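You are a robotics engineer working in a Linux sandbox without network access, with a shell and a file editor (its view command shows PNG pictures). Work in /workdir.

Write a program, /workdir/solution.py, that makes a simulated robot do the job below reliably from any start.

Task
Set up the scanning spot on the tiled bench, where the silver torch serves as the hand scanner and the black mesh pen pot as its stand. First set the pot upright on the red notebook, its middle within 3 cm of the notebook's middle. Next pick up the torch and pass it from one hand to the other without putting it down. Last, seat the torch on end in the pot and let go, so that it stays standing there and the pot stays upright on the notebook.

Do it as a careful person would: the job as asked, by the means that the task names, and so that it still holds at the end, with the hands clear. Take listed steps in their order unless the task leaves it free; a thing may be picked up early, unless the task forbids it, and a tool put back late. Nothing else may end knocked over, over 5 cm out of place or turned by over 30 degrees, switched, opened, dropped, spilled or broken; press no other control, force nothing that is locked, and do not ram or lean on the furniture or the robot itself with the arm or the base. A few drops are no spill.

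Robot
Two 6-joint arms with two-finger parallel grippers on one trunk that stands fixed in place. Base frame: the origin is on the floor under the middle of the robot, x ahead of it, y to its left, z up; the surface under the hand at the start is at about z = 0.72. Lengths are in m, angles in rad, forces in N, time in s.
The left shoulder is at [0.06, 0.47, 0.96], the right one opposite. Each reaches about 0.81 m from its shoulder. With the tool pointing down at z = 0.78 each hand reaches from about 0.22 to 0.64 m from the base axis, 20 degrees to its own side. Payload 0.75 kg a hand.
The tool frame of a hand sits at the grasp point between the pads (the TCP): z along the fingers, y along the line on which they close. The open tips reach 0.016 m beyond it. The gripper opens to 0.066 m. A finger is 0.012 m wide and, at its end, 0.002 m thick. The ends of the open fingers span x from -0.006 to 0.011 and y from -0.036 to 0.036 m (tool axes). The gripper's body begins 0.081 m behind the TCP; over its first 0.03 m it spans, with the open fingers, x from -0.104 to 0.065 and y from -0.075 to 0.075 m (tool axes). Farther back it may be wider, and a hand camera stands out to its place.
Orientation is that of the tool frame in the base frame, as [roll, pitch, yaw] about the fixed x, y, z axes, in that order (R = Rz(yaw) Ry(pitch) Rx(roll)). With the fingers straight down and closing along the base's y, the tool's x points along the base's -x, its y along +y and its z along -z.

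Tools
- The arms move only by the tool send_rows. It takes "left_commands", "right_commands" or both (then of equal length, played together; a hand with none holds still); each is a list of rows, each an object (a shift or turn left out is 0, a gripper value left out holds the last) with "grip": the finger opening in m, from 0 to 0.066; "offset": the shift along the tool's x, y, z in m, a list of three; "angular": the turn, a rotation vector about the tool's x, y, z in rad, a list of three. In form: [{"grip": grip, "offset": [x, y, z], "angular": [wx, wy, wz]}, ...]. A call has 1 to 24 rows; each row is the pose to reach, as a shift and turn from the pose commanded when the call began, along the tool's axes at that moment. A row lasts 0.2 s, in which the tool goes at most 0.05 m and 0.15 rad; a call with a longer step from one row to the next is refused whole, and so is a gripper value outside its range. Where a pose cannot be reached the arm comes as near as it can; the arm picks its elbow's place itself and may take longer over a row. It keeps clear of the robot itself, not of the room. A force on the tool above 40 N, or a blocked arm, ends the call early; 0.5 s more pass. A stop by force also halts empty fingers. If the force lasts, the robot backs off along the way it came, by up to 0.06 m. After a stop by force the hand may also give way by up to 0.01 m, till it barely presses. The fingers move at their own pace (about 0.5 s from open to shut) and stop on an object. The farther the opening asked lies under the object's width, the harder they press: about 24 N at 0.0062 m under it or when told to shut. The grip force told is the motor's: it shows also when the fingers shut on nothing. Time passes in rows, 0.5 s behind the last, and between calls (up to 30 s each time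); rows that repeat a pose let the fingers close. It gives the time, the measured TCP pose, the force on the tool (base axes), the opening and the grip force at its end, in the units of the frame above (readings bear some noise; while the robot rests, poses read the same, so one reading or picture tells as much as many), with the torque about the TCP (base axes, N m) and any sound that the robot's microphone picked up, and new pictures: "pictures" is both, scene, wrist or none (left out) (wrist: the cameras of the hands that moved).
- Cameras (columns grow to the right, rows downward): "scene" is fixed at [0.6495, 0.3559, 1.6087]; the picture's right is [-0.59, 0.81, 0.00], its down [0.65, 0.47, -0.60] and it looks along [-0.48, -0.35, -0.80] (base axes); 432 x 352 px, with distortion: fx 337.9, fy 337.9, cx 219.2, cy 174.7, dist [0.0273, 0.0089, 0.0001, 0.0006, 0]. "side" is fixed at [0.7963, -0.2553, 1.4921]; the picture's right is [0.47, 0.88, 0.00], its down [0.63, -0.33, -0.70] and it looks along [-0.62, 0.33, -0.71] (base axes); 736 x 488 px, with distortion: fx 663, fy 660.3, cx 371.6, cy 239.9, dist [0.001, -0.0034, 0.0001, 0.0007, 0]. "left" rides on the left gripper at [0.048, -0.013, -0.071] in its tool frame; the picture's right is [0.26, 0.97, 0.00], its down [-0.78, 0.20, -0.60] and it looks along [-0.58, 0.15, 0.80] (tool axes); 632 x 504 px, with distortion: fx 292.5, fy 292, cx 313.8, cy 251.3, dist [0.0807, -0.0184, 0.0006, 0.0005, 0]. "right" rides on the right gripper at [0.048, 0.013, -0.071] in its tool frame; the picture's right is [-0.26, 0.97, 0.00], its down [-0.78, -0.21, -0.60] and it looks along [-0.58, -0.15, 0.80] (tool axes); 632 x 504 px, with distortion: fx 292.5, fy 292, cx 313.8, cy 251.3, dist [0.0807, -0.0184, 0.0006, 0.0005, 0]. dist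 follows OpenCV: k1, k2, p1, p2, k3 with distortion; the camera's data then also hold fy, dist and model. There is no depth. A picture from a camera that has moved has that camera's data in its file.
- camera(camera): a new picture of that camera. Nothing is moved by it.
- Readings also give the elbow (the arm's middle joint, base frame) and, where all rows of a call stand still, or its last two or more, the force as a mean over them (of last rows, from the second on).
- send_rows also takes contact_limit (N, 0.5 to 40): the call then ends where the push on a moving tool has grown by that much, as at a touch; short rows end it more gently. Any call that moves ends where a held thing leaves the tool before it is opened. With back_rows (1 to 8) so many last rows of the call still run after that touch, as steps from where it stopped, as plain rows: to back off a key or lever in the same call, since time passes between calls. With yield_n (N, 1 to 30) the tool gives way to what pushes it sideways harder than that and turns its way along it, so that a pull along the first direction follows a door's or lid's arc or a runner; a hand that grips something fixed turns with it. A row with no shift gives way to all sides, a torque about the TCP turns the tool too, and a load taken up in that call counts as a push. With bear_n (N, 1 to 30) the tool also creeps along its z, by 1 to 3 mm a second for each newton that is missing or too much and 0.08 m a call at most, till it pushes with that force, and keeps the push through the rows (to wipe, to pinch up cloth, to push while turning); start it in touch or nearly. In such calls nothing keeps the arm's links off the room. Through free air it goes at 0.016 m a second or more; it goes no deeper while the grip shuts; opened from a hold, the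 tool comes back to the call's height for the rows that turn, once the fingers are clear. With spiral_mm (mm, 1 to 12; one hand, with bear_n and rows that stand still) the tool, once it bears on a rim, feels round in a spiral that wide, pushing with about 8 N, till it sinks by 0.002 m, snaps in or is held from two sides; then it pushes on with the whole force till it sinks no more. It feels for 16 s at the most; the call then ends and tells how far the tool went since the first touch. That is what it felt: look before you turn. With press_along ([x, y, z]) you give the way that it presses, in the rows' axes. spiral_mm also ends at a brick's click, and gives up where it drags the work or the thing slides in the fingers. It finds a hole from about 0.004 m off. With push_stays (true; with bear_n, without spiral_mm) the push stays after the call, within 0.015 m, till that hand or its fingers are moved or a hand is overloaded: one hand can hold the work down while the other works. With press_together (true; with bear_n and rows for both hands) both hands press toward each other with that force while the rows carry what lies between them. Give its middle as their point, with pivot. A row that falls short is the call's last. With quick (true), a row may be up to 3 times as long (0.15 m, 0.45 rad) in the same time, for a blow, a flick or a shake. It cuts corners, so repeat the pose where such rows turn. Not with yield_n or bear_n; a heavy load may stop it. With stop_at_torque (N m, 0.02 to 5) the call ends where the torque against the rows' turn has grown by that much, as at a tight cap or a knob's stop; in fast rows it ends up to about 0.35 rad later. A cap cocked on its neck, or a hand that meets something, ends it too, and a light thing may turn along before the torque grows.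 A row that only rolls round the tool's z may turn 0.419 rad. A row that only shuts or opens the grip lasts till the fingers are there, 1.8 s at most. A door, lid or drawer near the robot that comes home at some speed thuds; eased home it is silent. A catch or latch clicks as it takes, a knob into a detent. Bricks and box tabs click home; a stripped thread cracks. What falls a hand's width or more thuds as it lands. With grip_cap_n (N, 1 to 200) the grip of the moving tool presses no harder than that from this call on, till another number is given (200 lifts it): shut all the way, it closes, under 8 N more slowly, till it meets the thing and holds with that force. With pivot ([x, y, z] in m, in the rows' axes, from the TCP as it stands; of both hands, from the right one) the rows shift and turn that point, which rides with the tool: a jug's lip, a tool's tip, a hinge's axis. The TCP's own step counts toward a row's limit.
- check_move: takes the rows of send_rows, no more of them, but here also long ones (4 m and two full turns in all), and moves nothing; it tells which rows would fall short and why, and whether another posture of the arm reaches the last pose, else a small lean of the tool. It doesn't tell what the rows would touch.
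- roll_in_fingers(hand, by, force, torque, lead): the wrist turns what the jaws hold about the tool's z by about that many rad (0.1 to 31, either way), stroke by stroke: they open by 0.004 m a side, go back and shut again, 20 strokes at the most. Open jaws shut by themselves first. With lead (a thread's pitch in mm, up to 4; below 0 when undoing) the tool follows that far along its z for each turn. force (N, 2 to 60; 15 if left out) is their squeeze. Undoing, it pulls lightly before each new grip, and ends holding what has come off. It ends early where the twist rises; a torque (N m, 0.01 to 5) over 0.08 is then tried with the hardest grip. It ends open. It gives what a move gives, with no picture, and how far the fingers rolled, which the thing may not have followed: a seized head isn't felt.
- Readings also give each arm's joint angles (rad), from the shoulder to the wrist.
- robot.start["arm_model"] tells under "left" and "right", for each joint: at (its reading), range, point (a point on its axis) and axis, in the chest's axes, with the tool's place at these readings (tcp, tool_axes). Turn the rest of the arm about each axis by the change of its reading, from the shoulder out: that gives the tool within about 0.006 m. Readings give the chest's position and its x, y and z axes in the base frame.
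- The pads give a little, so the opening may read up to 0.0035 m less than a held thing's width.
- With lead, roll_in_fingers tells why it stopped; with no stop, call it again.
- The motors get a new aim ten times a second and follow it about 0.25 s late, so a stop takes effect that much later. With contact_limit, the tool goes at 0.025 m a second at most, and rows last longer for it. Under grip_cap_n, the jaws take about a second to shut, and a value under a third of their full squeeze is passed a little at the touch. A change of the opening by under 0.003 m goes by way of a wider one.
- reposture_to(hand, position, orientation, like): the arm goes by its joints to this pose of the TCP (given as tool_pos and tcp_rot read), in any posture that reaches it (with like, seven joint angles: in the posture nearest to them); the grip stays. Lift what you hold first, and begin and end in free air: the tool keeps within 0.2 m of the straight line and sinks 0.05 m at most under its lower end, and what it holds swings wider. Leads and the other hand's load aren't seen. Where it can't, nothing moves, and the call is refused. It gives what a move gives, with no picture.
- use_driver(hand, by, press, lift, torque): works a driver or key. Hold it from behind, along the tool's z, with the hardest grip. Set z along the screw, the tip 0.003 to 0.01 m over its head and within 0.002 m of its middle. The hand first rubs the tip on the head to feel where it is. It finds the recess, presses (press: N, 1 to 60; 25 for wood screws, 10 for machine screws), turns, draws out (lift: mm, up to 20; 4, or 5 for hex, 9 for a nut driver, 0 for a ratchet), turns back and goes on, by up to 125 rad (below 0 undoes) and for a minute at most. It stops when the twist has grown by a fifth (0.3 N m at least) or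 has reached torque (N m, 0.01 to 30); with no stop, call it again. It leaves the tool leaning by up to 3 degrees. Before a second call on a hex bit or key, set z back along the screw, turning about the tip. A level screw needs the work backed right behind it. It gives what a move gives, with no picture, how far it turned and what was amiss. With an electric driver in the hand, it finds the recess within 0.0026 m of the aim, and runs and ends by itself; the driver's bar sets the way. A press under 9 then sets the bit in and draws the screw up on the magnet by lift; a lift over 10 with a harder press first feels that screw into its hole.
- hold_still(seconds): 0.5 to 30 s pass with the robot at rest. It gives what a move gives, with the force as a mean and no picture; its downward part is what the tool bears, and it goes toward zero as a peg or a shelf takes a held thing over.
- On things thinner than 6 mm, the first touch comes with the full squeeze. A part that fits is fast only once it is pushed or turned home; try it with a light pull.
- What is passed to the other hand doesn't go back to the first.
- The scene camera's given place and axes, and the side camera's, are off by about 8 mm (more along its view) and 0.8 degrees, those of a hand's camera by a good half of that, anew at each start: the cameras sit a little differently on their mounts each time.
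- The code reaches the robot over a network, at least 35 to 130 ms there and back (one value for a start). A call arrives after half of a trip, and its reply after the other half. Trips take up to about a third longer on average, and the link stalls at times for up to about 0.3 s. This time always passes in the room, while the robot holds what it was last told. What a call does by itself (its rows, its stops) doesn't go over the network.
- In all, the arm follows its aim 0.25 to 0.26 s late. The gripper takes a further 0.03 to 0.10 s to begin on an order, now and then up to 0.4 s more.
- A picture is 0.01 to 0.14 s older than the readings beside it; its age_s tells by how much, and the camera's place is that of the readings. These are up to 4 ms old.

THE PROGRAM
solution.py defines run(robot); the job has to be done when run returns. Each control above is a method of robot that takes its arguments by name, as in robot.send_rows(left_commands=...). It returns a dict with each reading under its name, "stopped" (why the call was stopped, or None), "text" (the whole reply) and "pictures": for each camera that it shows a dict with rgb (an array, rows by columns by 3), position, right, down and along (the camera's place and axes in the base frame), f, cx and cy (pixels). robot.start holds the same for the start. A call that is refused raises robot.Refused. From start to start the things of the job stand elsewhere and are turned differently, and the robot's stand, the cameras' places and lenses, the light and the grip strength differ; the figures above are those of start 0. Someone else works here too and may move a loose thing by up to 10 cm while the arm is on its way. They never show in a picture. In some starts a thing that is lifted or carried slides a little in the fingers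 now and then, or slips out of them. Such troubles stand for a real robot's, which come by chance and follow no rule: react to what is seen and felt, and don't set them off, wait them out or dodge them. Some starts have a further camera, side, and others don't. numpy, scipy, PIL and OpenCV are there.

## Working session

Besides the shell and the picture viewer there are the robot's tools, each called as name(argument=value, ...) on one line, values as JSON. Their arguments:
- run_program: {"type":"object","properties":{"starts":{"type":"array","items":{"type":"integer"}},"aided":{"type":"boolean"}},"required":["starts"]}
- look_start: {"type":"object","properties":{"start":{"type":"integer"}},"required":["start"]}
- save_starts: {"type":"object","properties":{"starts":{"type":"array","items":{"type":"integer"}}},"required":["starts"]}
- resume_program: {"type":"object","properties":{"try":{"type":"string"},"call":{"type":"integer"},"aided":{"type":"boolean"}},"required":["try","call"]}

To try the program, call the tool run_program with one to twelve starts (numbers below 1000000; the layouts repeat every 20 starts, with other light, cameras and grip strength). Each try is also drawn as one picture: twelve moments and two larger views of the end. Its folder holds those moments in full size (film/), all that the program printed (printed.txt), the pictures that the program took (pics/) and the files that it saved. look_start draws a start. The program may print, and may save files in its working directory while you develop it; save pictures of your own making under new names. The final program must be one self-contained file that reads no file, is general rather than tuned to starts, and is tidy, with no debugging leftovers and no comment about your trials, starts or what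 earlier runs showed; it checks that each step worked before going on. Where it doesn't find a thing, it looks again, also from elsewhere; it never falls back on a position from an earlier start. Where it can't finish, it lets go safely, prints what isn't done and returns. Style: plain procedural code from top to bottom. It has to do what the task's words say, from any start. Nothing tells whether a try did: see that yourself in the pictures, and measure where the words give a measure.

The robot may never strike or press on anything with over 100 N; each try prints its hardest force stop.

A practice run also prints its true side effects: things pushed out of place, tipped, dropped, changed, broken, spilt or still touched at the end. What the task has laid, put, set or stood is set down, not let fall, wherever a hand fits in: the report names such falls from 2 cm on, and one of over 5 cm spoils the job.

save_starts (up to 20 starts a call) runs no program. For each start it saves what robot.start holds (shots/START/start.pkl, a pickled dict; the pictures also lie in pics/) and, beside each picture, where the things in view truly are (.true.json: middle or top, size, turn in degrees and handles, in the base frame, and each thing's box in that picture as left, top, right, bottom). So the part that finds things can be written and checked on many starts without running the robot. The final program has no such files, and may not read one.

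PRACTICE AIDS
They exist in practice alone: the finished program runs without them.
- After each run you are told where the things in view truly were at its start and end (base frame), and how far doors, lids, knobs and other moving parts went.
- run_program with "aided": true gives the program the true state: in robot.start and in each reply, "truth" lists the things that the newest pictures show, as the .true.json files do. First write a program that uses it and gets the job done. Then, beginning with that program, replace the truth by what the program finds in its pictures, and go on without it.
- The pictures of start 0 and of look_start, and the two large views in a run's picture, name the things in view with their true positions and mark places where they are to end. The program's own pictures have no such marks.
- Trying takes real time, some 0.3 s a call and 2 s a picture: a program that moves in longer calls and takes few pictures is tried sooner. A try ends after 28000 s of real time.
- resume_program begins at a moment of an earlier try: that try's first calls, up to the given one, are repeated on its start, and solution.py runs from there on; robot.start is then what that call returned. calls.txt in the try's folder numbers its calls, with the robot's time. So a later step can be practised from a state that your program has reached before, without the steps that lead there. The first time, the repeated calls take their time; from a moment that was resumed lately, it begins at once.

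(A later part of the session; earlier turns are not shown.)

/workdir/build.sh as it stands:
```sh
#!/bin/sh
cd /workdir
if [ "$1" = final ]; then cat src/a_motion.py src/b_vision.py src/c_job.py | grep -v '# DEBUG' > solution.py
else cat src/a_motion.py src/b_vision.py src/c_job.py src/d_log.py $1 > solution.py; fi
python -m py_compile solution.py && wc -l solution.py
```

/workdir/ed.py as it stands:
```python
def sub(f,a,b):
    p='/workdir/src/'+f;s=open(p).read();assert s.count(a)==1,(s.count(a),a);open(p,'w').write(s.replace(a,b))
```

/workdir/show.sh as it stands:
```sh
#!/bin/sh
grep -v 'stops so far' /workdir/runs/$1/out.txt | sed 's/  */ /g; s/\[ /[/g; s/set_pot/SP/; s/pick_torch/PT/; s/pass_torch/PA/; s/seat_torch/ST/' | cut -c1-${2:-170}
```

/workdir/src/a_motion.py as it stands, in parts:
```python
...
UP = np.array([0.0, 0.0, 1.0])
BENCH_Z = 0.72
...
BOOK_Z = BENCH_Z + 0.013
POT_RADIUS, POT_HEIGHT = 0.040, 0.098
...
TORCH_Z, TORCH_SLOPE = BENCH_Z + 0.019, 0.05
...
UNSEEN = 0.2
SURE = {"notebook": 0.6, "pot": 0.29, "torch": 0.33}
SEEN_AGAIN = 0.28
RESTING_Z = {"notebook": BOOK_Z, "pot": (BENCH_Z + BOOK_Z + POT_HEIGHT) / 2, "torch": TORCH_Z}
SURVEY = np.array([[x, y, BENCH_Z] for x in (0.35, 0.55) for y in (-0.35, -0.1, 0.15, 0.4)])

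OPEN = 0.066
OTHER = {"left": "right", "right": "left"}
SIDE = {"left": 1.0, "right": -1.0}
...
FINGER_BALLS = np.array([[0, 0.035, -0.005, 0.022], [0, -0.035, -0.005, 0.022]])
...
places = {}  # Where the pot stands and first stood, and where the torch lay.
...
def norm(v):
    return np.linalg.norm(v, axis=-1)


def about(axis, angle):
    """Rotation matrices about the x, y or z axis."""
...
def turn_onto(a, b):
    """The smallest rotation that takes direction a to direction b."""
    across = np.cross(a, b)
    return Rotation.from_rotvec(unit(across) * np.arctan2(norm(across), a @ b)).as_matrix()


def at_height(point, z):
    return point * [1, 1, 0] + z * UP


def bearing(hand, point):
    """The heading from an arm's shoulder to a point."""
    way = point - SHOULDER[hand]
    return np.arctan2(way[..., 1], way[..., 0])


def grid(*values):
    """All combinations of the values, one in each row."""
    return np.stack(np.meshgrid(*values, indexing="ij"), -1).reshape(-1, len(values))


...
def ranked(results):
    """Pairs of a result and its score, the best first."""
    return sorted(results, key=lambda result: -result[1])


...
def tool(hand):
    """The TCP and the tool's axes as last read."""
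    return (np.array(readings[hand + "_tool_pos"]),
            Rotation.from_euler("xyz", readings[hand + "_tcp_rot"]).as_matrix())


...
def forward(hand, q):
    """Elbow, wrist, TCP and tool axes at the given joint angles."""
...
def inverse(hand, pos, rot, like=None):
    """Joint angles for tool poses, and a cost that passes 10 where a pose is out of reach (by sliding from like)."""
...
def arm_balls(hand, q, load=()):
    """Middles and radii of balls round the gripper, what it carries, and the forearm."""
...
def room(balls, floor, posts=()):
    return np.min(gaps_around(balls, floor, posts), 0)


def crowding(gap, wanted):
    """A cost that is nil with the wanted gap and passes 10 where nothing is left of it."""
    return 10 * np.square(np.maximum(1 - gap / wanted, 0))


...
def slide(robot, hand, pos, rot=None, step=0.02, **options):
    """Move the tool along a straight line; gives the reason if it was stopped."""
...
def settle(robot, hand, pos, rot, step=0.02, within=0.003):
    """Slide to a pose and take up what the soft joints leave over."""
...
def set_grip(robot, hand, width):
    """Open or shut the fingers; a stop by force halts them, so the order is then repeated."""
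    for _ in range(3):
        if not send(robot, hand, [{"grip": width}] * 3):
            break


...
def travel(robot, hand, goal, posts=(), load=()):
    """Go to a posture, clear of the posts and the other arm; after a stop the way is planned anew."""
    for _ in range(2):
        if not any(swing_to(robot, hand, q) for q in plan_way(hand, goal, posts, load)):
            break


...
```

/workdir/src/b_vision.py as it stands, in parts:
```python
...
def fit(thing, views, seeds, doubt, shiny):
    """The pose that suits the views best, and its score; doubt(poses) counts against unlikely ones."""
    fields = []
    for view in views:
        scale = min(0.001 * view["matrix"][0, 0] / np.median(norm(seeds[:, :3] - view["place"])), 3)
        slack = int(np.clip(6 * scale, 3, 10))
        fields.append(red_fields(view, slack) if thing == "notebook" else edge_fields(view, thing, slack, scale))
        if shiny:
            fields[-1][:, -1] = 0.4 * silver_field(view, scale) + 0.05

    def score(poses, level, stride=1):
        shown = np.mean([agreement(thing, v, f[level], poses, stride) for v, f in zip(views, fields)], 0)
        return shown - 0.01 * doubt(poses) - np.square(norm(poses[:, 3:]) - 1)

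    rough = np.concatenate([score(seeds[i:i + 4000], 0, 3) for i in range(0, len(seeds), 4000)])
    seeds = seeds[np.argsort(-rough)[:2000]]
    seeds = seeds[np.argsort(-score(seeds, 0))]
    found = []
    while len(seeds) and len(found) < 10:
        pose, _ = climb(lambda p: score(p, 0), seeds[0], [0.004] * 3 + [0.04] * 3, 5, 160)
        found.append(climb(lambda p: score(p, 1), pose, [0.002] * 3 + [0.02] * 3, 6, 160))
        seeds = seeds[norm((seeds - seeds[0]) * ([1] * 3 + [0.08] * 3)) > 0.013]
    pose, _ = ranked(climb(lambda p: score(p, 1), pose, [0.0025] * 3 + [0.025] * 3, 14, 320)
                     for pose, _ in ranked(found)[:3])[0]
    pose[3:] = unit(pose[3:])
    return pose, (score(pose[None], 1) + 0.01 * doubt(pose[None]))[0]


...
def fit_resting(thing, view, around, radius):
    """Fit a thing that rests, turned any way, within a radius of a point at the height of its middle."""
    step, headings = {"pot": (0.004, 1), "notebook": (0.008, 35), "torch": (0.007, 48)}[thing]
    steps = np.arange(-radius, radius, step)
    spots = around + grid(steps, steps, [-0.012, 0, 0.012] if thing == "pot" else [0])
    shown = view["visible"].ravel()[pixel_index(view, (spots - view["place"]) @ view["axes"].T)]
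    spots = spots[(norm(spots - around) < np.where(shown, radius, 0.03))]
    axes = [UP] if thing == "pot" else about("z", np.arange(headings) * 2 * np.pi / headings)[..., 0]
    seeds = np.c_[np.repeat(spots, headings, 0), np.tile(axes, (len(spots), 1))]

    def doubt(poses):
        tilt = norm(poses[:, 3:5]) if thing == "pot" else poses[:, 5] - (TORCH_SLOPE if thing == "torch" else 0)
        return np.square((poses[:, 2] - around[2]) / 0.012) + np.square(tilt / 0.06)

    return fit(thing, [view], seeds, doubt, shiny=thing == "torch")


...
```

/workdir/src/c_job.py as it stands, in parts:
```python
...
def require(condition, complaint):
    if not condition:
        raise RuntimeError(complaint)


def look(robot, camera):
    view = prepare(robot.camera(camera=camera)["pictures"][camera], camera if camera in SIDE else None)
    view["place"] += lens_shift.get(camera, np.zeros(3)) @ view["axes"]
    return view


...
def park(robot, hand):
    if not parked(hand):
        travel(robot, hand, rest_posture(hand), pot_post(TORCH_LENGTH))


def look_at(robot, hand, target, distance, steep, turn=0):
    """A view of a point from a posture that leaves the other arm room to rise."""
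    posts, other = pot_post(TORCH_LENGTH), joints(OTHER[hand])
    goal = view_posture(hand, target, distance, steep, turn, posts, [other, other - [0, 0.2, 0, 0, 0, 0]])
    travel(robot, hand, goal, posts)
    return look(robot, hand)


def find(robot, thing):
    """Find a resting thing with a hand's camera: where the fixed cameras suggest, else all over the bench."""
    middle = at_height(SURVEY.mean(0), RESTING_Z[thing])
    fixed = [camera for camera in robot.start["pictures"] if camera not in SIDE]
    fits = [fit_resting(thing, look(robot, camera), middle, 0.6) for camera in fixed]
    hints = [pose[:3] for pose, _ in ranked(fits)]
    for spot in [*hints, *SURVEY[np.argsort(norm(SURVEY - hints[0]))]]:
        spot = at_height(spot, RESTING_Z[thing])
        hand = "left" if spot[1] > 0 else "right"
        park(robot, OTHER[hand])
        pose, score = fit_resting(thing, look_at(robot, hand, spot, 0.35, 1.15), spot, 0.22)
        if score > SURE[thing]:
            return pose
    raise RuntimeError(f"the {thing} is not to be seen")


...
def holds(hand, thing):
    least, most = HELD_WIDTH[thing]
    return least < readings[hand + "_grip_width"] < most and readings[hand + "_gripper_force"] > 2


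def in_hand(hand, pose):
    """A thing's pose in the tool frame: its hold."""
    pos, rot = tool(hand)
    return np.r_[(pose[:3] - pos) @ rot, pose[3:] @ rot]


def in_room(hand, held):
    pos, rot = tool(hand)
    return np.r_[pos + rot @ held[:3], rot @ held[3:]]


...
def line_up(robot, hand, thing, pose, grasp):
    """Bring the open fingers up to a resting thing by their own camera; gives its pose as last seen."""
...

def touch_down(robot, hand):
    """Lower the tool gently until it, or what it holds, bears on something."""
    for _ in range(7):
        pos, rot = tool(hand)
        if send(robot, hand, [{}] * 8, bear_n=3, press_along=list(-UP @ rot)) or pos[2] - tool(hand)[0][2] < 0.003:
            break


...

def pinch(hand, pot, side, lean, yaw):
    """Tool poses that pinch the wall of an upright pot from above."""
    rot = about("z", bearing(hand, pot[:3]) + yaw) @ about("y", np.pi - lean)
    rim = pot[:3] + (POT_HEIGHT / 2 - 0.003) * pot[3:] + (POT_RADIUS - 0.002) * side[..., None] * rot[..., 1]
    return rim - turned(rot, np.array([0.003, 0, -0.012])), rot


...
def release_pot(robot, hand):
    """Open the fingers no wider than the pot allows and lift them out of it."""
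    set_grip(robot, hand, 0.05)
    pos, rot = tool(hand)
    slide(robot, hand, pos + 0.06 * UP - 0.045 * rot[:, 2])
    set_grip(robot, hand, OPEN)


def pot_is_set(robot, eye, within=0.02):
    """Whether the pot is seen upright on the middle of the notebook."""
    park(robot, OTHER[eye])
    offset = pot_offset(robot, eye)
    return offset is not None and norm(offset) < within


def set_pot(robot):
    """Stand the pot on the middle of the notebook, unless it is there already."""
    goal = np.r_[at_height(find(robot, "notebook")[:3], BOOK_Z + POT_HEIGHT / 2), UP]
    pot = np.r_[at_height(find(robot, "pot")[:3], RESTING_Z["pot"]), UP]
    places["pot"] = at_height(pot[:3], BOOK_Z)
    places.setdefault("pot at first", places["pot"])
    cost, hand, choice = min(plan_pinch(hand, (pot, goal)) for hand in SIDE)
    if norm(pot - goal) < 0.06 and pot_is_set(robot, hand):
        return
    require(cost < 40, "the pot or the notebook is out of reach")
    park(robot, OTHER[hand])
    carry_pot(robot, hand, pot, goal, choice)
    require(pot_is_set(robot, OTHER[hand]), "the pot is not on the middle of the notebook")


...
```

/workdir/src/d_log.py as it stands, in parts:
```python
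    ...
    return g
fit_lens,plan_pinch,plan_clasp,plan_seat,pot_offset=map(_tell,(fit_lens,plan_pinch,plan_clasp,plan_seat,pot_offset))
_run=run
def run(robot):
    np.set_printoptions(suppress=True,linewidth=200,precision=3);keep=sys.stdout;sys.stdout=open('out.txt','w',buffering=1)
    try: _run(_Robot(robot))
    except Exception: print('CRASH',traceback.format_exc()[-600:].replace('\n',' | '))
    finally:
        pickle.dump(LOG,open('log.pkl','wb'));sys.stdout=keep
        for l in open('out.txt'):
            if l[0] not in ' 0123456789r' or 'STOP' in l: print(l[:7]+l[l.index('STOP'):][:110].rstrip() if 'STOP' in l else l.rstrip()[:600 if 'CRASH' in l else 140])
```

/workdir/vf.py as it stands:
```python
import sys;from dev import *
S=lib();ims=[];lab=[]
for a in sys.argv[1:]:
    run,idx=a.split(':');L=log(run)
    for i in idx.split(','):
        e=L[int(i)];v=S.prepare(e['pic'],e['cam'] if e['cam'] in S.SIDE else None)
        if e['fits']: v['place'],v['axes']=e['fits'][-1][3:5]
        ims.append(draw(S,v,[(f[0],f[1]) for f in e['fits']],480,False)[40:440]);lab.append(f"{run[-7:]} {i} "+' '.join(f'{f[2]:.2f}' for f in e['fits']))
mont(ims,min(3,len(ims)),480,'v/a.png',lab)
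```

```bash
cd /workdir && rm -rf src_v1 && cp -r src src_v1 && python - <<'E'
from ed import sub
A,B,C='a_motion.py','b_vision.py','c_job.py'
sub(A,'''SURE = {"notebook": 0.6, "pot": 0.29, "torch": 0.33}
''','''SURE = {"notebook": 0.6, "pot": 0.29, "fallen pot": 0.35, "torch": 0.33}
''')
sub(A,'''RESTING_Z = {"notebook": BOOK_Z, "pot": (BENCH_Z + BOOK_Z + POT_HEIGHT) / 2, "torch": TORCH_Z}
''','''RESTING_Z = {"notebook": BOOK_Z, "pot": (BENCH_Z + BOOK_Z + POT_HEIGHT) / 2,
             "fallen pot": (BENCH_Z + BOOK_Z) / 2 + POT_RADIUS, "torch": TORCH_Z}
''')
sub(B,'''    fields = []
    for view in views:
''','''    thing, fields = thing.removeprefix("fallen "), []
    for view in views:
''')
sub(B,'''    step, headings = {"pot": (0.004, 1), "notebook": (0.008, 35), "torch": (0.007, 48)}[thing]
''','''    step, headings = {"pot": (0.004, 1), "notebook": (0.008, 35)}.get(thing, (0.007, 48))
''')
sub(C,'''def find(robot, thing):
    """Find a resting thing with a hand's camera: where the fixed cameras suggest, else all over the bench."""
    middle = at_height(SURVEY.mean(0), RESTING_Z[thing])
    fixed = [camera for camera in robot.start["pictures"] if camera not in SIDE]
    fits = [fit_resting(thing, look(robot, camera), middle, 0.6) for camera in fixed]
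    hints = [pose[:3] for pose, _ in ranked(fits)]
    for spot in [*hints, *SURVEY[np.argsort(norm(SURVEY - hints[0]))]]:
        spot = at_height(spot, RESTING_Z[thing])
        hand = "left" if spot[1] > 0 else "right"
        park(robot, OTHER[hand])
        pose, score = fit_resting(thing, look_at(robot, hand, spot, 0.35, 1.15), spot, 0.22)
        if score > SURE[thing]:
            return pose
    raise RuntimeError(f"the {thing} is not to be seen")
''','''def likeliest(things, view, spot, radius):
    """The pose of whichever thing is best seen resting near a spot, and by how much its score is enough."""
    fits = {thing: fit_resting(thing, view, at_height(spot, RESTING_Z[thing]), radius) for thing in things}
    return ranked((pose, score - SURE[thing]) for thing, (pose, score) in fits.items())[0]


def find(robot, *things):
    """Find one of the things with a hand's camera: where the fixed cameras suggest, else all over the bench."""
    views = [look(robot, camera) for camera in robot.start["pictures"] if camera not in SIDE]
    hints = [pose[:3] for pose, _ in ranked(likeliest(things, view, SURVEY.mean(0), 0.6) for view in views)]
    for spot in [*hints, *SURVEY[np.argsort(norm(SURVEY - hints[0]))]]:
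        spot = at_height(spot, RESTING_Z[things[0]])
        hand = "left" if spot[1] > 0 else "right"
        park(robot, OTHER[hand])
        pose, margin = likeliest(things, look_at(robot, hand, spot, 0.35, 1.15), spot, 0.22)
        if margin > 0:
            return pose
    raise RuntimeError(f"the {things[0]} is not to be seen")
''')
sub(C,'''def pinch(hand, pot, side, lean, yaw):
    """Tool poses that pinch the wall of an upright pot from above."""
    rot = about("z", bearing(hand, pot[:3]) + yaw) @ about("y", np.pi - lean)
''','''def fallen(pot):
    return pot[5] < 0.5


def pinch(hand, pot, side, lean, yaw):
    """Tool poses that pinch the pot's wall at its mouth."""
    rot = about("z", bearing(hand, pot[:3]) + yaw) @ about("y", np.pi - lean)
    if fallen(pot):
        rot = turn_onto(UP, pot[3:]) @ rot
''')
sub(C,'''def pot_is_set(''','''def plan_righting(hand, pot, stood):
    """The cost of standing a fallen pot up, the pinch that takes it, and the posture that sets it down."""
    yaws = np.radians(np.arange(0, 360, 10))
    choices = grid([1, -1], np.radians(np.arange(-50, 51, 5)), yaws).reshape(-1, len(yaws), 3)
    costs = []
    for pose in (pot, stood):
        q, strain = inverse(hand, *pinch(hand, pose, *np.moveaxis(choices, -1, 0)))
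        costs.append(strain + crowding(room(arm_balls(hand, q, FINGER_BALLS), BENCH_Z), 0.03) + choices[..., 1] ** 2)
    total = costs[0].min(1) + costs[1].min(1)
    best = total.argmin()
    return total[best], hand, choices[best, costs[0][best].argmin()], q[best, costs[1][best].argmin()]


def right_pot(robot, pot, stands):
    """Pinch the fallen pot and set it down in whichever of the upright poses is easiest to reach."""
    cost, hand, choice, q = min(plan_righting(hand, pot, stood) for hand in SIDE for stood in stands)
    require(cost < 40, "the fallen pot is out of reach")
    park(robot, OTHER[hand])
    pot = line_up(robot, hand, "fallen pot", pot, lambda pose: pinch(hand, pose, *choice))
    pos, rot = pinch(hand, pot, *choice)
    settle(robot, hand, pos - 0.045 * rot[:, 2], rot, within=0.005)
    settle(robot, hand, pos, rot, 0.01, 0.005)
    grip(robot, hand, "pot")
    load = [np.r_[in_hand(hand, pot)[:3], POT_HEIGHT / 2]]
    slide(robot, hand, pos + 0.1 * UP)
    require(holds(hand, "pot"), "the pot has slipped from the fingers")
    _, _, pos, rot = forward(hand, q)
    travel(robot, hand, inverse(hand, pos + 0.06 * UP, rot, q)[0], load=load)
    require(holds(hand, "pot"), "the pot has slipped from the fingers")
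    settle(robot, hand, pos + 0.02 * UP, rot, 0.01, 0.008)
    touch_down(robot, hand)
    release_pot(robot, hand)


def pot_is_set(''')
sub(C,'''    pot = np.r_[at_height(find(robot, "pot")[:3], RESTING_Z["pot"]), UP]
    places["pot"] = at_height(pot[:3], BOOK_Z)
    places.setdefault("pot at first", places["pot"])
''','''    pot = find_pot(robot)
    if fallen(pot):
        right_pot(robot, pot, [goal, np.r_[at_height(places["pot at first"], RESTING_Z["pot"]), UP]])
        pot = find_pot(robot)
        require(not fallen(pot), "the pot still lies on its side")
    pot = np.r_[at_height(pot[:3], RESTING_Z["pot"]), UP]
''')
sub(C,'''def fallen(pot):
''','''def find_pot(robot):
    pot = find(robot, "pot", "fallen pot")
    places["pot"] = at_height(pot[:3], BOOK_Z)
    places.setdefault("pot at first", places["pot"])
    return pot


def fallen(pot):
''')
sub(C,'''    touch_down(robot, hand)
    release_pot(robot, hand)


def pot_is_set(''','''    touch_down(robot, hand)
    places["pot"] = at_height(in_room(hand, held)[:3], BOOK_Z)
    release_pot(robot, hand)


def pot_is_set(''')
sub(C,'''    load = [np.r_[in_hand(hand, pot)[:3], POT_HEIGHT / 2]]
''','''    held = in_hand(hand, pot)
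''')
sub(C,'''q)[0], load=load)''','''q)[0], load=[np.r_[held[:3], POT_HEIGHT / 2]])''')
sub('d_log.py','fit_lens,plan_pinch,plan_clasp,plan_seat,pot_offset=map(_tell,(fit_lens,','plan_righting,fit_lens,plan_pinch,plan_clasp,plan_seat,pot_offset=map(_tell,(plan_righting,fit_lens,')
E
cat > x_tip.py <<'E'

_grip=grip;_T=[1]
def grip(robot,hand,thing):
    _grip(robot,hand,thing)
    if _T and _T.pop():
        pos,rot=tool(hand);a=(abs(pos[0])*1e4*7+abs(pos[1])*1e4*3)%(2*np.pi);d=np.array([np.cos(a),np.sin(a),0]);print('TIP',d)
        c=np.array(TR['pen pot']['centre']);piv=at_height(c,BENCH_Z)+.04*d
        for t in (.3,.6,.95):
            R=Rotation.from_rotvec(np.cross(UP,d)*t).as_matrix();slide(robot,hand,piv+R@(pos-piv)+.015*UP-.07*t*d,R@rot)
        set_grip(robot,hand,.04);slide(robot,hand,tool(hand)[0]+.06*R@UP)
        raise RuntimeError('tipped')
def pick_torch(*a): raise KeyError('enough')
E
./build.sh x_tip.py; sed -i "s/\[:600 if 'CRASH' in l else 140\]/[:(9 if 'enough' in l else 600) if 'CRASH' in l else 140]/" src/d_log.py; ./build.sh x_tip.py
```

```text
1093 solution.py
1093 solution.py
```

run_program(starts=[67,62,63,68], aided=true)

```text
start 67: the program ran to its end; ended at 208 s after 112 calls; force stops 0; side effects: none; picture: runs/023_start67/film.png
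truly, at the start (base frame, m): pen pot middle [0.424, -0.123, 0.769], turned -58.0 degrees; notebook middle [0.47, 0.059, 0.726], turned -99.0 degrees; torch middle [0.441, 0.236, 0.742], turned 33.0 degrees; low wooden cupboard middle [1.197, -0.912, 0.95], turned -90.0 degrees; marker pen middle [0.48, 0.386, 0.729], turned 0.0 degrees
truly, at the end (base frame, m): pen pot middle [0.461, 0.056, 0.782], turned -46.0 degrees; notebook middle [0.47, 0.059, 0.726], turned -99.0 degrees; torch middle [0.441, 0.236, 0.742], turned 33.0 degrees; low wooden cupboard middle [1.197, -0.912, 0.95], turned -90.0 degrees; marker pen middle [0.48, 0.386, 0.729], turned 0.0 degrees; first lid wing of the open box middle [0.523, 0.594, 0.819], turned to 6.0 degrees (shut 90.0, open 0.0); tuck flap of the open box middle [0.533, 0.68, 0.884], turned to 4.0 degrees (shut 90.0, open 0.0); first side wall of the open box middle [0.465, 0.608, 0.748], turned to 90.0 degrees (shut 90.0, open 0.0)
truly, parts that move: first lid wing of the open box turns from 90 (shut) to 0 (open) degrees: 6 at the start, 6 to 6 on the way, 6 at the end; first side wall of the open box turns from 90 (shut) to 0 (open) degrees: 90 at the start, 90 to 90 on the way, 90 at the end; tuck flap of the open box turns from 90 (shut) to 0 (open) degrees: 4 at the start, 4 to 4 on the way, 4 at the end
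TIP [0.125 0.992 0.   ]
Trying again: tipped.
Trying again: the pot is not on the middle of the notebook.
CRASH Tra

start 62: the program ran to its end; ended at 132 s after 74 calls; force stops 0; side effects: none; picture: runs/023_start62/film.png
truly, at the start (base frame, m): pen pot middle [0.365, -0.157, 0.769], turned 86.0 degrees; notebook middle [0.399, 0.076, 0.726], turned -10.0 degrees; torch middle [0.412, 0.246, 0.742], turned -169.0 degrees; low wooden cupboard middle [1.147, -1.062, 0.95], turned -90.0 degrees; first lid wing of the open box middle [0.473, 0.444, 0.819], turned to 6.0 degrees (shut 90.0, open 0.0); marker pen middle [0.43, 0.419, 0.729], turned 0.0 degrees; first side wall of the open box middle [0.415, 0.458, 0.748], turned to 90.0 degrees (shut 90.0, open 0.0); tuck flap of the open box middle [0.483, 0.53, 0.884], turned to 4.0 degrees (shut 90.0, open 0.0); first front ear of the open box middle [0.364, 0.478, 0.749], turned to 90.0 degrees (shut 90.0, open 0.0); first back ear of the open box middle [0.466, 0.478, 0.748], turned to 90.0 degrees (shut 90.0, open 0.0); lid of the open box middle [0.475, 0.53, 0.823], turned to -8.0 degrees (shut 90.0, open -10.0); rim fold of the open box middle [0.364, 0.53, 0.775], turned to 90.0 degrees (shut 90.0, open 0.0); front wall of the open box middle [0.362, 0.53, 0.748], turned to 90.0 degrees (shut 90.0, open 0.0); back wall of the open box middle [0.468, 0.53, 0.748], turned to 90.0 degrees (shut 90.0, open 0.0)
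truly, at the end (base frame, m): pen pot middle [0.386, 0.086, 0.782], turned 133.0 degrees; notebook middle [0.399, 0.076, 0.726], turned -10.0 degrees; torch middle [0.412, 0.246, 0.742], turned -169.0 degrees; low wooden cupboard middle [1.147, -1.062, 0.95], turned -90.0 degrees; marker pen middle [0.43, 0.419, 0.729], turned 0.0 degrees; first side wall of the open box middle [0.415, 0.458, 0.748], turned to 90.0 degrees (shut 90.0, open 0.0)
truly, parts that move: first lid wing of the open box turns from 90 (shut) to 0 (open) degrees: 6 at the start, 6 to 6 on the way, 6 at the end; first side wall of the open box turns from 90 (shut) to 0 (open) degrees: 90 at the start, 90 to 90 on the way, 90 at the end; tuck flap of the open box turns from 90 (shut) to 0 (open) degrees: 4 at the start, 4 to 4 on the way, 4 at the end; first front ear of the open box turns from 90 (shut) to 0 (open) degrees: 90 at the start, 90 to 90 on the way, 90 at the end; first back ear of the open box turns from 90 (shut) to 0 (open) degrees: 90 at the start, 90 to 90 on the way, 90 at the end; lid of the open box turns from 90 (shut) to -10 (open) degrees: -8 at the start, -8 to -8 on the way, -8 at the end; rim fold of the open box turns from 90 (shut) to 0 (open) degrees: 90 at the start, 90 to 90 on the way, 90 at the end; front wall of the open box turns from 90 (shut) to 0 (open) degrees: 90 at the start, 90 to 90 on the way, 90 at the end
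TIP [-0.908  0.418  0.   ]
Trying again: tipped.
CRASH Tra

start 63: the program ran to its end; ended at 535 s after 223 calls; force stops 0; side effects: none; picture: runs/023_start63/film.png
truly, at the start (base frame, m): pen pot middle [0.323, -0.211, 0.769], turned 63.0 degrees; notebook middle [0.447, 0.014, 0.726], turned 46.0 degrees; torch middle [0.562, 0.148, 0.742], turned 123.0 degrees; low wooden cupboard middle [0.202, -1.208, 0.95], turned -135.0 degrees; marker pen middle [0.606, 0.21, 0.729], turned -45.0 degrees; striped cushion middle [0.547, -0.344, 0.75]
truly, at the end (base frame, m): pen pot middle [0.44, 0.023, 0.782], turned -23.0 degrees; notebook middle [0.447, 0.014, 0.726], turned 46.0 degrees; torch middle [0.562, 0.148, 0.742], turned 123.0 degrees; low wooden cupboard middle [0.202, -1.208, 0.95], turned -135.0 degrees; marker pen middle [0.606, 0.21, 0.729], turned -45.0 degrees; striped cushion middle [0.576, -0.355, 0.75]
truly, parts that move: first side wall of the open box turns from 90 (shut) to 0 (open) degrees: 90 at the start, 90 to 90 on the way, 90 at the end; rim fold of the open box turns from 90 (shut) to 0 (open) degrees: 90 at the start, 90 to 90 on the way, 90 at the end; front wall of the open box turns from 90 (shut) to 0 (open) degrees: 90 at the start, 90 to 90 on the way, 90 at the end; locking flap of the open box turns from 90 (shut) to 0 (open) degrees: 90 at the start, 90 to 90 on the way, 90 at the end; first lid wing of the open box turns from 90 (shut) to 0 (open) degrees: 6 at the start, 6 to 6 on the way, 6 at the end; second side wall of the open box turns from 90 (shut) to 0 (open) degrees: 90 at the start, 90 to 90 on the way, 90 at the end; lid of the open box turns from 90 (shut) to -10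 (open) degrees: -8 at the start, -8 to -8 on the way, -8 at the end; back wall of the open box turns from 90 (shut) to 0 (open) degrees: 90 at the start, 90 to 90 on the way, 90 at the end
TIP [-0.6  0.8  0. ]
Trying again: tipped.
Trying again: the fallen pot is not where it was.
Trying again: the fallen pot is not where it was.
Trying again: the fallen pot is not where it was.
Trying again: the fallen pot is not where it was.
Trying again: the fallen pot is not where it was.
Trying again: the fallen pot is not where it was.
Trying again: the fallen pot is not where it was.
Trying again: the fallen pot is not where it was.
CRASH Tra

start 68: the program ran to its end; ended at 138 s after 75 calls; force stops 0; side effects: none; picture: runs/023_start68/film.png
truly, at the start (base frame, m): pen pot middle [0.494, -0.249, 0.769], turned 143.0 degrees; notebook middle [0.41, 0.075, 0.726], turned 30.0 degrees; torch middle [0.493, 0.291, 0.742], turned -150.0 degrees; low wooden cupboard middle [1.147, -0.962, 0.95], turned -90.0 degrees
truly, at the end (base frame, m): pen pot middle [0.405, 0.078, 0.782], turned 173.0 degrees; notebook middle [0.41, 0.075, 0.726], turned 30.0 degrees; torch middle [0.493, 0.291, 0.742], turned -150.0 degrees; low wooden cupboard middle [1.147, -0.962, 0.95], turned -90.0 degrees; marker pen middle [0.43, 0.379, 0.729], turned 0.0 degrees; first lid wing of the open box middle [0.473, 0.544, 0.819], turned to 6.0 degrees (shut 90.0, open 0.0); first side wall of the open box middle [0.415, 0.558, 0.748], turned to 90.0 degrees (shut 90.0, open 0.0)
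truly, parts that move: first lid wing of the open box turns from 90 (shut) to 0 (open) degrees: 6 at the start, 6 to 6 on the way, 6 at the end; tuck flap of the open box turns from 90 (shut) to 0 (open) degrees: 4 at the start, 4 to 4 on the way, 4 at the end; lid of the open box turns from 90 (shut) to -10 (open) degrees: -8 at the start, -8 to -8 on the way, -8 at the end; first side wall of the open box turns from 90 (shut) to 0 (open) degrees: 90 at the start, 90 to 90 on the way, 90 at the end; rim fold of the open box turns from 90 (shut) to 0 (open) degrees: 90 at the start, 90 to 90 on the way, 90 at the end; locking flap of the open box turns from 90 (shut) to 0 (open) degrees: 90 at the start, 90 to 90 on the way, 90 at the end; front wall of the open box turns from 90 (shut) to 0 (open) degrees: 90 at the start, 90 to 90 on the way, 90 at the end
TIP [ 0.997 -0.076  0.   ]
Trying again: tipped.
CRASH Tra
```

```bash
cd /workdir && ./show.sh 023_start63 170 | sed 's/ t\[.*//' | awk '/tipped/{f=1} f' | grep -E 'line_up|righting|Trying|grip' | cut -c1-150 | head -30; echo; ./show.sh 023_start67 170 | sed 's/ t\[.*//' | awk '/tipped/{f=1} f' | grep -vE 'find|FIT.*pot_offset|park' | cut -c1-130 | head -64
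```

```text
Trying again: tipped.
 PLAN plan_righting [0.616, 'left', [1.0, -0.349, 1.396], [-0.764, 0.894, 1.01, -0.37, 1.235, -1.515]]
 PLAN plan_righting [12.598, 'left', [1.0, -0.873, 1.047], [-1.186, 1.148, 0.724, -0.607, 0.512, -2.351]]
 PLAN plan_righting [8141.229, 'right', [-1.0, -0.873, 2.618], [0.686, 0.875, 1.259, 1.052, 0.994, 1.281]]
 PLAN plan_righting [8141.108, 'right', [-1.0, -0.873, 2.618], [0.648, 0.832, 1.375, 0.039, 1.807, 0.041]]
 94.3 SP>right_pot>line_up>travel repo l [325 447 851] g66.3 F[-12 2 5] p[344 -224 781]t26
 95.5 SP>right_pot>line_up>settle rows l [329 445 816] g66.3 F[-11 3 7] p[344 -224 781]t26
 FIT #16 left SP>right_pot>line_up fallen pot 0.31 [171 619 760] [0.81 0.58 0.02] 
 FIT #16 left SP>right_pot>line_up fallen pot 0.07 [244 536 763] [0.76 -0.65 0.05] 
Trying again: the fallen pot is not where it was.
 PLAN plan_righting [0.348, 'left', [1.0, -0.262, 1.396], [-0.791, 0.891, 0.997, -0.276, 1.24, -1.577]]
 PLAN plan_righting [12.333, 'left', [1.0, -0.873, 1.047], [-1.186, 1.148, 0.724, -0.607, 0.512, -2.351]]
 PLAN plan_righting [8101.683, 'right', [-1.0, -0.873, 2.618], [0.687, 0.876, 1.257, 1.051, 0.995, 1.282]]
 PLAN plan_righting [8101.562, 'right', [-1.0, -0.873, 2.618], [0.648, 0.832, 1.375, 0.039, 1.807, 0.041]]
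 146.7 SP>right_pot>line_up>travel repo l [322 444 850] g66.3 F[-12 4 5] p[344 -224 781]t26
 148.0 SP>right_pot>line_up>settle rows l [330 440 816] g66.3 F[-10 3 7] p[344 -224 781]t26
 FIT #25 left SP>right_pot>line_up fallen pot 0.38 [174 607 757] [0.82 0.57 0.03] 
 FIT #25 left SP>right_pot>line_up fallen pot 0.08 [250 514 762] [0.75 -0.66 0.04] 
Trying again: the fallen pot is not where it was.
 PLAN plan_righting [0.537, 'left', [1.0, -0.349, 1.396], [-0.764, 0.894, 1.011, -0.37, 1.235, -1.515]]
 PLAN plan_righting [12.492, 'left', [1.0, -0.873, 1.047], [-1.186, 1.148, 0.724, -0.607, 0.512, -2.351]]
 PLAN plan_righting [7568.001, 'right', [-1.0, -0.873, 2.618], [0.686, 0.875, 1.259, 1.052, 0.994, 1.281]]
 PLAN plan_righting [7567.88, 'right', [-1.0, -0.873, 2.618], [0.648, 0.832, 1.375, 0.039, 1.807, 0.041]]
 198.3 SP>right_pot>line_up>travel repo l [322 444 852] g66.3 F[-13 4 4] p[344 -224 781]t26
 199.6 SP>right_pot>line_up>settle rows l [328 442 818] g66.3 F[-10 4 7] p[344 -224 781]t26
 FIT #34 left SP>right_pot>line_up fallen pot 0.32 [176 608 760] [0.82 0.58 0.02] 
 FIT #34 left SP>right_pot>line_up fallen pot 0.13 [229 482 772] [0.74 -0.67 0.07] 
Trying again: the fallen pot is not where it was.
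 PLAN plan_righting [0.436, 'left', [1.0, -0.349, 1.222], [-0.764, 0.894, 1.011, -0.37, 1.235, -1.515]]
 PLAN plan_righting [12.31, 'left', [1.0, -0.873, 0.873], [-1.186, 1.148, 0.724, -0.607, 0.512, -2.351]]

Trying again: tipped.
 49.5 withdraw rows r [447 -67 904] g39.5 F[-7 -14 2] p[426 -210 769]t0
 50.9 withdraw rows r [447 -66 904] g65.7 F[-7 -11 2] p[426 -210 769]t0
 PLAN plan_pinch [113.561, 'left', [-1.0, 0.785, -0.349]]
 PLAN plan_pinch [3.542, 'right', [1.0, 0.611, 0.524]]
 78.9 SP>carry_pot>line_up>travel repo r [364 -231 920] g65.7 F[2 1 7] p[426 -210 769]t0
 80.2 SP>carry_pot>line_up>settle rows r [362 -235 882] g65.7 F[3 1 7] p[426 -210 769]t0
 FIT #14 right SP>carry_pot>line_up pot 0.46 [422 -209 768] [0.03 -0.06 1. ] err [-4 1 -1]
 FIT #14 right SP>carry_pot>line_up pot 0.46 [422 -209 768] [0.03 -0.06 1. ] err [-4 1 -1]
 83.8 SP>carry_pot>line_up>settle rows r [373 -226 854] g65.7 F[-11 -8 5] p[426 -210 769]t0
 84.8 SP>carry_pot>line_up>settle rows r [378 -222 858] g65.7 F[-11 -8 2] p[426 -210 769]t0
 FIT #15 right SP>carry_pot>line_up pot 0.38 [424 -209 769] [0.02 -0.06 1. ] err [-2 1 0]
 FIT #15 right SP>carry_pot>line_up pot 0.38 [425 -208 768] [0.02 -0.06 1. ] err [-1 2 -1]
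 88.1 SP>carry_pot>settle rows r [395 -187 857] g65.7 F[-12 -9 3] p[426 -210 769]t0
 89.9 SP>carry_pot rows r [401 -184 816] g65.7 F[4 2 5] p[426 -210 769]t0
 91.0 SP>carry_pot>settle rows r [396 -187 805] g65.7 F[0 1 3] p[426 -210 769]t0
 92.6 SP>carry_pot>grip>grip rows r [396 -187 804] g3.8 F[3 2 7] p[429 -205 775]t11
 94.4 SP>carry_pot>settle rows r [386 -192 830] g3.4 F[-2 0 -11] p[420 -209 800]t8
 95.8 SP>carry_pot>settle rows r [394 -187 849] g3.4 F[-2 1 -10] p[428 -202 820]t11
 99.5 SP>carry_pot>settle rows r [429 81 869] g2.7 F[-19 -25 -2] p[468 86 841]t17
 100.7 SP>carry_pot>settle rows r [423 83 853] g2.7 F[1 0 4] p[460 89 824]t16
 102.3 SP>carry_pot rows r [422 83 835] g2.7 F[5 6 6] p[459 90 806]t16
 104.5 SP>carry_pot>touch_down rows r [422 85 820] g2.7 F[0 0 9] p[460 91 791]t17
 106.8 SP>carry_pot>touch_down rows r [422 85 820] g2.7 F[-1 -2 8] p[460 91 791]t17
 108.9 SP>carry_pot>pot_offset>look_at>travel repo l [353 202 991] g66.1 F[8 -6 5] p[460 92 791]t17
 PLAN pot_offset [0.011 0.034 -0. ]
 113.3 SP>carry_pot>settle rows r [418 80 825] g2.7 F[-13 -16 -4] p[455 85 795]t13
 114.5 SP>carry_pot>settle rows r [421 82 830] g2.7 F[-3 -3 -10] p[458 87 800]t14
 115.8 SP>carry_pot>settle rows r [424 86 853] g2.7 F[10 12 -7] p[462 92 824]t16
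 117.0 SP>carry_pot>settle rows r [411 53 853] g2.6 F[18 22 -6] p[448 59 823]t16
 118.6 SP>carry_pot rows r [414 54 853] g2.6 F[8 11 2] p[452 60 824]t18
 120.8 SP>carry_pot>touch_down rows r [416 56 839] g2.6 F[3 4 5] p[454 62 811]t19
 123.1 SP>carry_pot>touch_down rows r [416 57 820] g2.6 F[3 3 8] p[455 63 792]t19
 125.3 SP>carry_pot>touch_down rows r [417 58 820] g2.6 F[1 2 9] p[455 64 792]t19
 127.4 SP>carry_pot>pot_offset>look_at>travel repo l [355 174 1000] g66.1 F[2 -2 7] p[455 64 792]t19
 PLAN pot_offset [0.004 0.013 -0. ]
 130.5 SP>carry_pot rows r [416 56 816] g50.2 F[-6 -6 4] p[448 69 788]t10
 132.3 SP>carry_pot rows r [411 28 886] g50.2 F[14 17 -6] p[445 66 782]t0
 133.8 SP>carry_pot rows r [410 27 886] g66.2 F[17 19 -4] p[445 66 782]t0
 137.2 SP>pot_offset>look_at>travel repo l [355 170 995] g66.1 F[-8 12 -5] p[445 66 782]t0
 PLAN pot_offset [-0.022 0.007 -0. ]
Trying again: the pot is not on the middle of the notebook.
 140.9 withdraw rows l [338 187 1064] g66.1 F[1 2 -9] p[445 66 782]t0
 PLAN plan_pinch [0.036, 'left', [-1.0, 0.0, -0.349]]
 PLAN plan_pinch [3.095, 'right', [1.0, 0.611, 0.349]]
 165.3 SP>pot_offset>look_at>travel repo l [336 197 992] g66.1 F[10 -11 3] p[445 66 782]t0
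 PLAN pot_offset [-0.021 0.008 -0. ]
 169.3 SP>carry_pot>line_up>travel repo l [400 63 922] g66.1 F[-17 21 -4] p[445 66 782]t0
 170.5 SP>carry_pot>line_up>settle rows l [403 58 900] g66.1 F[4 -3 5] p[445 66 782]t0
 FIT #26 left SP>carry_pot>line_up pot 0.50 [442 75 783] [0.03 -0.02 1. ] err [-3 9 1]
 FIT #26 left SP>carry_pot>line_up pot 0.50 [442 75 783] [0.03 -0.02 1. ] err [-3 9 1]
 173.8 SP>carry_pot>line_up>settle rows l [405 57 877] g66.1 F[-16 18 -1] p[445 66 782]t0
 174.8 SP>carry_pot>line_up>settle rows l [410 55 881] g66.1 F[-17 19 -3] p[445 66 782]t0
 FIT #27 left SP>carry_pot>line_up pot 0.47 [443 74 782] [0.03 -0.02 1. ] err [-2 8 0]
 FIT #27 left SP>carry_pot>line_up pot 0.47 [443 74 782] [0.03 -0.02 1. ] err [-2 8 0]
 177.9 SP>carry_pot>settle rows l [413 54 872] g66.1 F[-2 3 4] p[445 66 782]t0
 178.9 SP>carry_pot>settle rows l [412 54 867] g66.1 F[3 -4 5] p[445 66 782]t0
 180.7 SP>carry_pot rows l [411 56 823] g66.1 F[4 -6 5] p[445 66 782]t0
 181.8 SP>carry_pot>settle rows l [409 58 813] g66.1 F[-10 12 2] p[445 66 782]t0
 183.4 SP>carry_pot>grip>grip rows l [409 58 811] g2.9 F[-13 18 1] p[442 67 783]t2
 185.4 SP>carry_pot>settle rows l [407 59 837] g2.9 F[-3 4 -10] p[439 69 809]t2
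 186.8 SP>carry_pot>settle rows l [411 55 862] g2.9 F[5 -7 -6] p[444 64 834]t2
 188.1 SP>carry_pot>settle rows l [426 47 870] g2.9 F[-19 21 -3] p[460 56 843]t4
 189.4 SP>carry_pot>settle rows l [426 51 846] g2.9 F[-16 20 -1] p[459 60 819]t3
```

```bash
cd /workdir && ./show.sh 023_start63 170 | sed 's/ t\[.*//' | awk '/TIP/{f=1} f' | cut -c1-130 | head -44; ./show.sh 023_start63 170 | sed 's/ t\[.*//' | tac | awk '/Trying/{exit} 1' | tac | grep -E 'right_pot|FIT.* pot' | cut -c1-130 | head -40;  python vf.py 023_start63:11,12,13,14,15,16
```

```text
TIP [-0.6 0.8 0. ]
 42.5 SP>carry_pot>grip rows r [285 -197 812] g3.9 F[-6 -12 1] p[324 -214 792]t18
 44.3 SP>carry_pot>grip rows r [286 -191 807] g3.9 F[-3 -8 3] p[327 -210 799]t34
 45.6 SP>carry_pot>grip rows r [287 -191 801] g3.9 F[-2 -13 4] p[328 -211 799]t42
 47.2 SP>carry_pot>grip rows r [287 -191 802] g40.1 F[-1 -9 4] p[343 -224 781]t26
 48.0 SP>carry_pot>grip rows r [286 -191 802] g40.1 F[0 -8 3] p[343 -224 781]t26
Trying again: tipped.
 49.9 withdraw rows r [246 -171 862] g40.1 F[1 -3 -9] p[344 -224 781]t26
 51.4 withdraw rows r [246 -170 862] g65.8 F[2 0 -9] p[344 -224 781]t26
 FIT #9 side SP>find notebook 0.79 [437 28 748] [-0.73 0.69 0.01] err [-10 14 22]
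 FIT #9 side SP>find notebook 0.88 [439 -1 743] [-0.73 0.68 0.04] err [-8 -15 17]
 55.8 SP>find>look_at>travel repo r [297 -73 904] g65.8 F[-8 -16 -2] p[344 -224 781]t26
 57.1 SP>find>look_at>travel repo r [394 -75 980] g65.8 F[-11 -13 -6] p[344 -224 781]t26
 FIT #10 right SP>find>look_at notebook 0.89 [447 10 731] [0.68 -0.73 0. ] err [0 -4 5]
 FIT #12 side SP>find pot 0.23 [27 402 773] [0.01 -0.01 1. ] err [-317 626 -8]
 FIT #12 side SP>find fallen pot 0.46 [342 594 763] [-0.71 -0.7 0.09] 
 FIT #12 side SP>find pot 0.38 [328 -229 780] [0.04 0.06 1. ] err [-16 -5 -1]
 FIT #12 side SP>find fallen pot 0.42 [335 -75 766] [0.69 0.72 0.04] 
 73.2 SP>find>park>travel repo r [408 -341 1094] g65.8 F[14 6 6] p[344 -224 781]t26
 75.5 SP>find>look_at>travel repo l [262 572 1030] g66.3 F[9 4 6] p[344 -224 781]t26
 FIT #13 left SP>find>look_at pot 0.20 [490 451 773] [-0.02 0.05 1. ] err [146 675 -8]
 FIT #13 left SP>find>look_at fallen pot 0.33 [389 379 766] [0.47 0.88 -0.02] 
 80.3 SP>find>park>travel repo l [402 347 1099] g66.3 F[-10 4 -9] p[344 -224 781]t26
 82.2 SP>find>look_at>travel repo r [276 -294 1029] g65.8 F[10 7 6] p[344 -224 781]t26
 FIT #14 right SP>find>look_at pot 0.22 [325 -230 792] [-0.02 0.01 1. ] err [-19 -6 11]
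 FIT #14 right SP>find>look_at fallen pot 0.31 [403 -154 769] [0.65 -0.75 0.1 ] 
 86.6 SP>find>park>travel repo r [401 -343 1099] g65.8 F[-12 -4 -9] p[344 -224 781]t26
 88.7 SP>find>look_at>travel repo l [273 431 1030] g66.3 F[9 -3 6] p[344 -224 781]t26
 FIT #15 left SP>find>look_at pot 0.21 [285 433 773] [-0.06 0. 1. ] err [-59 657 -8]
 FIT #15 left SP>find>look_at fallen pot 0.39 [252 523 763] [0.76 -0.65 0.05] 
 PLAN plan_righting [0.616, 'left', [1.0, -0.349, 1.396], [-0.764, 0.894, 1.01, -0.37, 1.235, -1.515]]
 PLAN plan_righting [12.598, 'left', [1.0, -0.873, 1.047], [-1.186, 1.148, 0.724, -0.607, 0.512, -2.351]]
 PLAN plan_righting [8141.229, 'right', [-1.0, -0.873, 2.618], [0.686, 0.875, 1.259, 1.052, 0.994, 1.281]]
 PLAN plan_righting [8141.108, 'right', [-1.0, -0.873, 2.618], [0.648, 0.832, 1.375, 0.039, 1.807, 0.041]]
 94.3 SP>right_pot>line_up>travel repo l [325 447 851] g66.3 F[-12 2 5] p[344 -224 781]t26
 95.5 SP>right_pot>line_up>settle rows l [329 445 816] g66.3 F[-11 3 7] p[344 -224 781]t26
 FIT #16 left SP>right_pot>line_up fallen pot 0.31 [171 619 760] [0.81 0.58 0.02] 
 FIT #16 left SP>right_pot>line_up fallen pot 0.07 [244 536 763] [0.76 -0.65 0.05] 
Trying again: the fallen pot is not where it was.
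 99.8 withdraw rows l [389 415 843] g66.3 F[-16 5 6] p[344 -224 781]t26
 FIT #18 side SP>find notebook 0.78 [437 28 748] [0.72 -0.69 -0.02] err [-10 14 22]
 FIT #18 side SP>find notebook 0.89 [439 -1 741] [0.74 -0.68 -0.03] err [-8 -15 15]
 105.3 SP>find>park>travel repo l [407 345 1093] g66.3 F[13 -4 8] p[344 -224 781]t26
 107.2 SP>find>look_at>travel repo r [395 -79 984] g65.8 F[-13 -16 -4] p[344 -224 781]t26
 FIT #80 side SP>find pot 0.49 [354 -222 773] [0.01 0. 1. ] err [-18 7 4]
 FIT #80 side SP>find fallen pot 0.46 [342 594 762] [-0.71 -0.7 0.09] 
 FIT #80 side SP>find pot 0.67 [366 -241 783] [0.03 0.01 1. ] err [-6 -12 14]
 FIT #80 side SP>find fallen pot 0.41 [339 -79 764] [0.7 0.71 0.03] 
 FIT #81 right SP>find>look_at pot 0.59 [368 -234 772] [0.01 -0.03 1. ] err [-4 -5 3]
 FIT #81 right SP>find>look_at fallen pot 0.41 [406 -163 768] [0.67 -0.74 0.09] 
 FIT #82 right SP>carry_pot>line_up pot 0.55 [368 -233 768] [0. -0.02 1. ] err [-4 -4 -1]
 FIT #82 right SP>carry_pot>line_up pot 0.55 [368 -233 768] [0. -0.02 1. ] err [-4 -4 -1]
 FIT #83 right SP>carry_pot>line_up pot 0.49 [369 -233 767] [0. -0.01 1. ] err [-3 -4 -2]
 FIT #83 right SP>carry_pot>line_up pot 0.49 [369 -233 767] [0. -0.01 1. ] err [-3 -4 -2]
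 FIT #84 left SP>carry_pot>pot_offset>look_at pot 0.40 [447 28 795] [-0.11 0.01 0.99] err [-5 3 8]
 FIT #85 left SP>carry_pot>pot_offset>look_at pot 0.37 [435 27 797] [-0.12 -0.03 0.99] err [-5 3 9]
 FIT #86 left SP>pot_offset>look_at pot 0.54 [435 21 788] [0.02 0.08 1. ] err [-5 -2 6]Traceback (most recent call last):
  File "/workdir/vf.py", line 8, in <module>
    ims.append(draw(S,v,[(f[0],f[1]) for f in e['fits']],480,False)[40:440]);lab.append(f"{run[-7:]} {i} "+' '.join(f'{f[2]:.2f}' for f in e['fits']))
               ~~~~^^^^^^^^^^^^^^^^^^^^^^^^^^^^^^^^^^^^^^^^^^^^^^^^
  File "/workdir/dev.py", line 38, in draw
    U=[pts2d(S,t,v,p) for t,p in items];im=(255*(v['rgb'][...,::-1]/255)**gamma).astype(np.uint8);H,W=im.shape[:2]
       ~~~~~^^^^^^^^^
  File "/workdir/dev.py", line 35, in pts2d
    else: P=S.outline(thing,m,a)[0][0]
            ~~~~~~~~~^^^^^^^^^^^
  File "<string>", line 413, in outline
KeyError: 'fallen pot'
```

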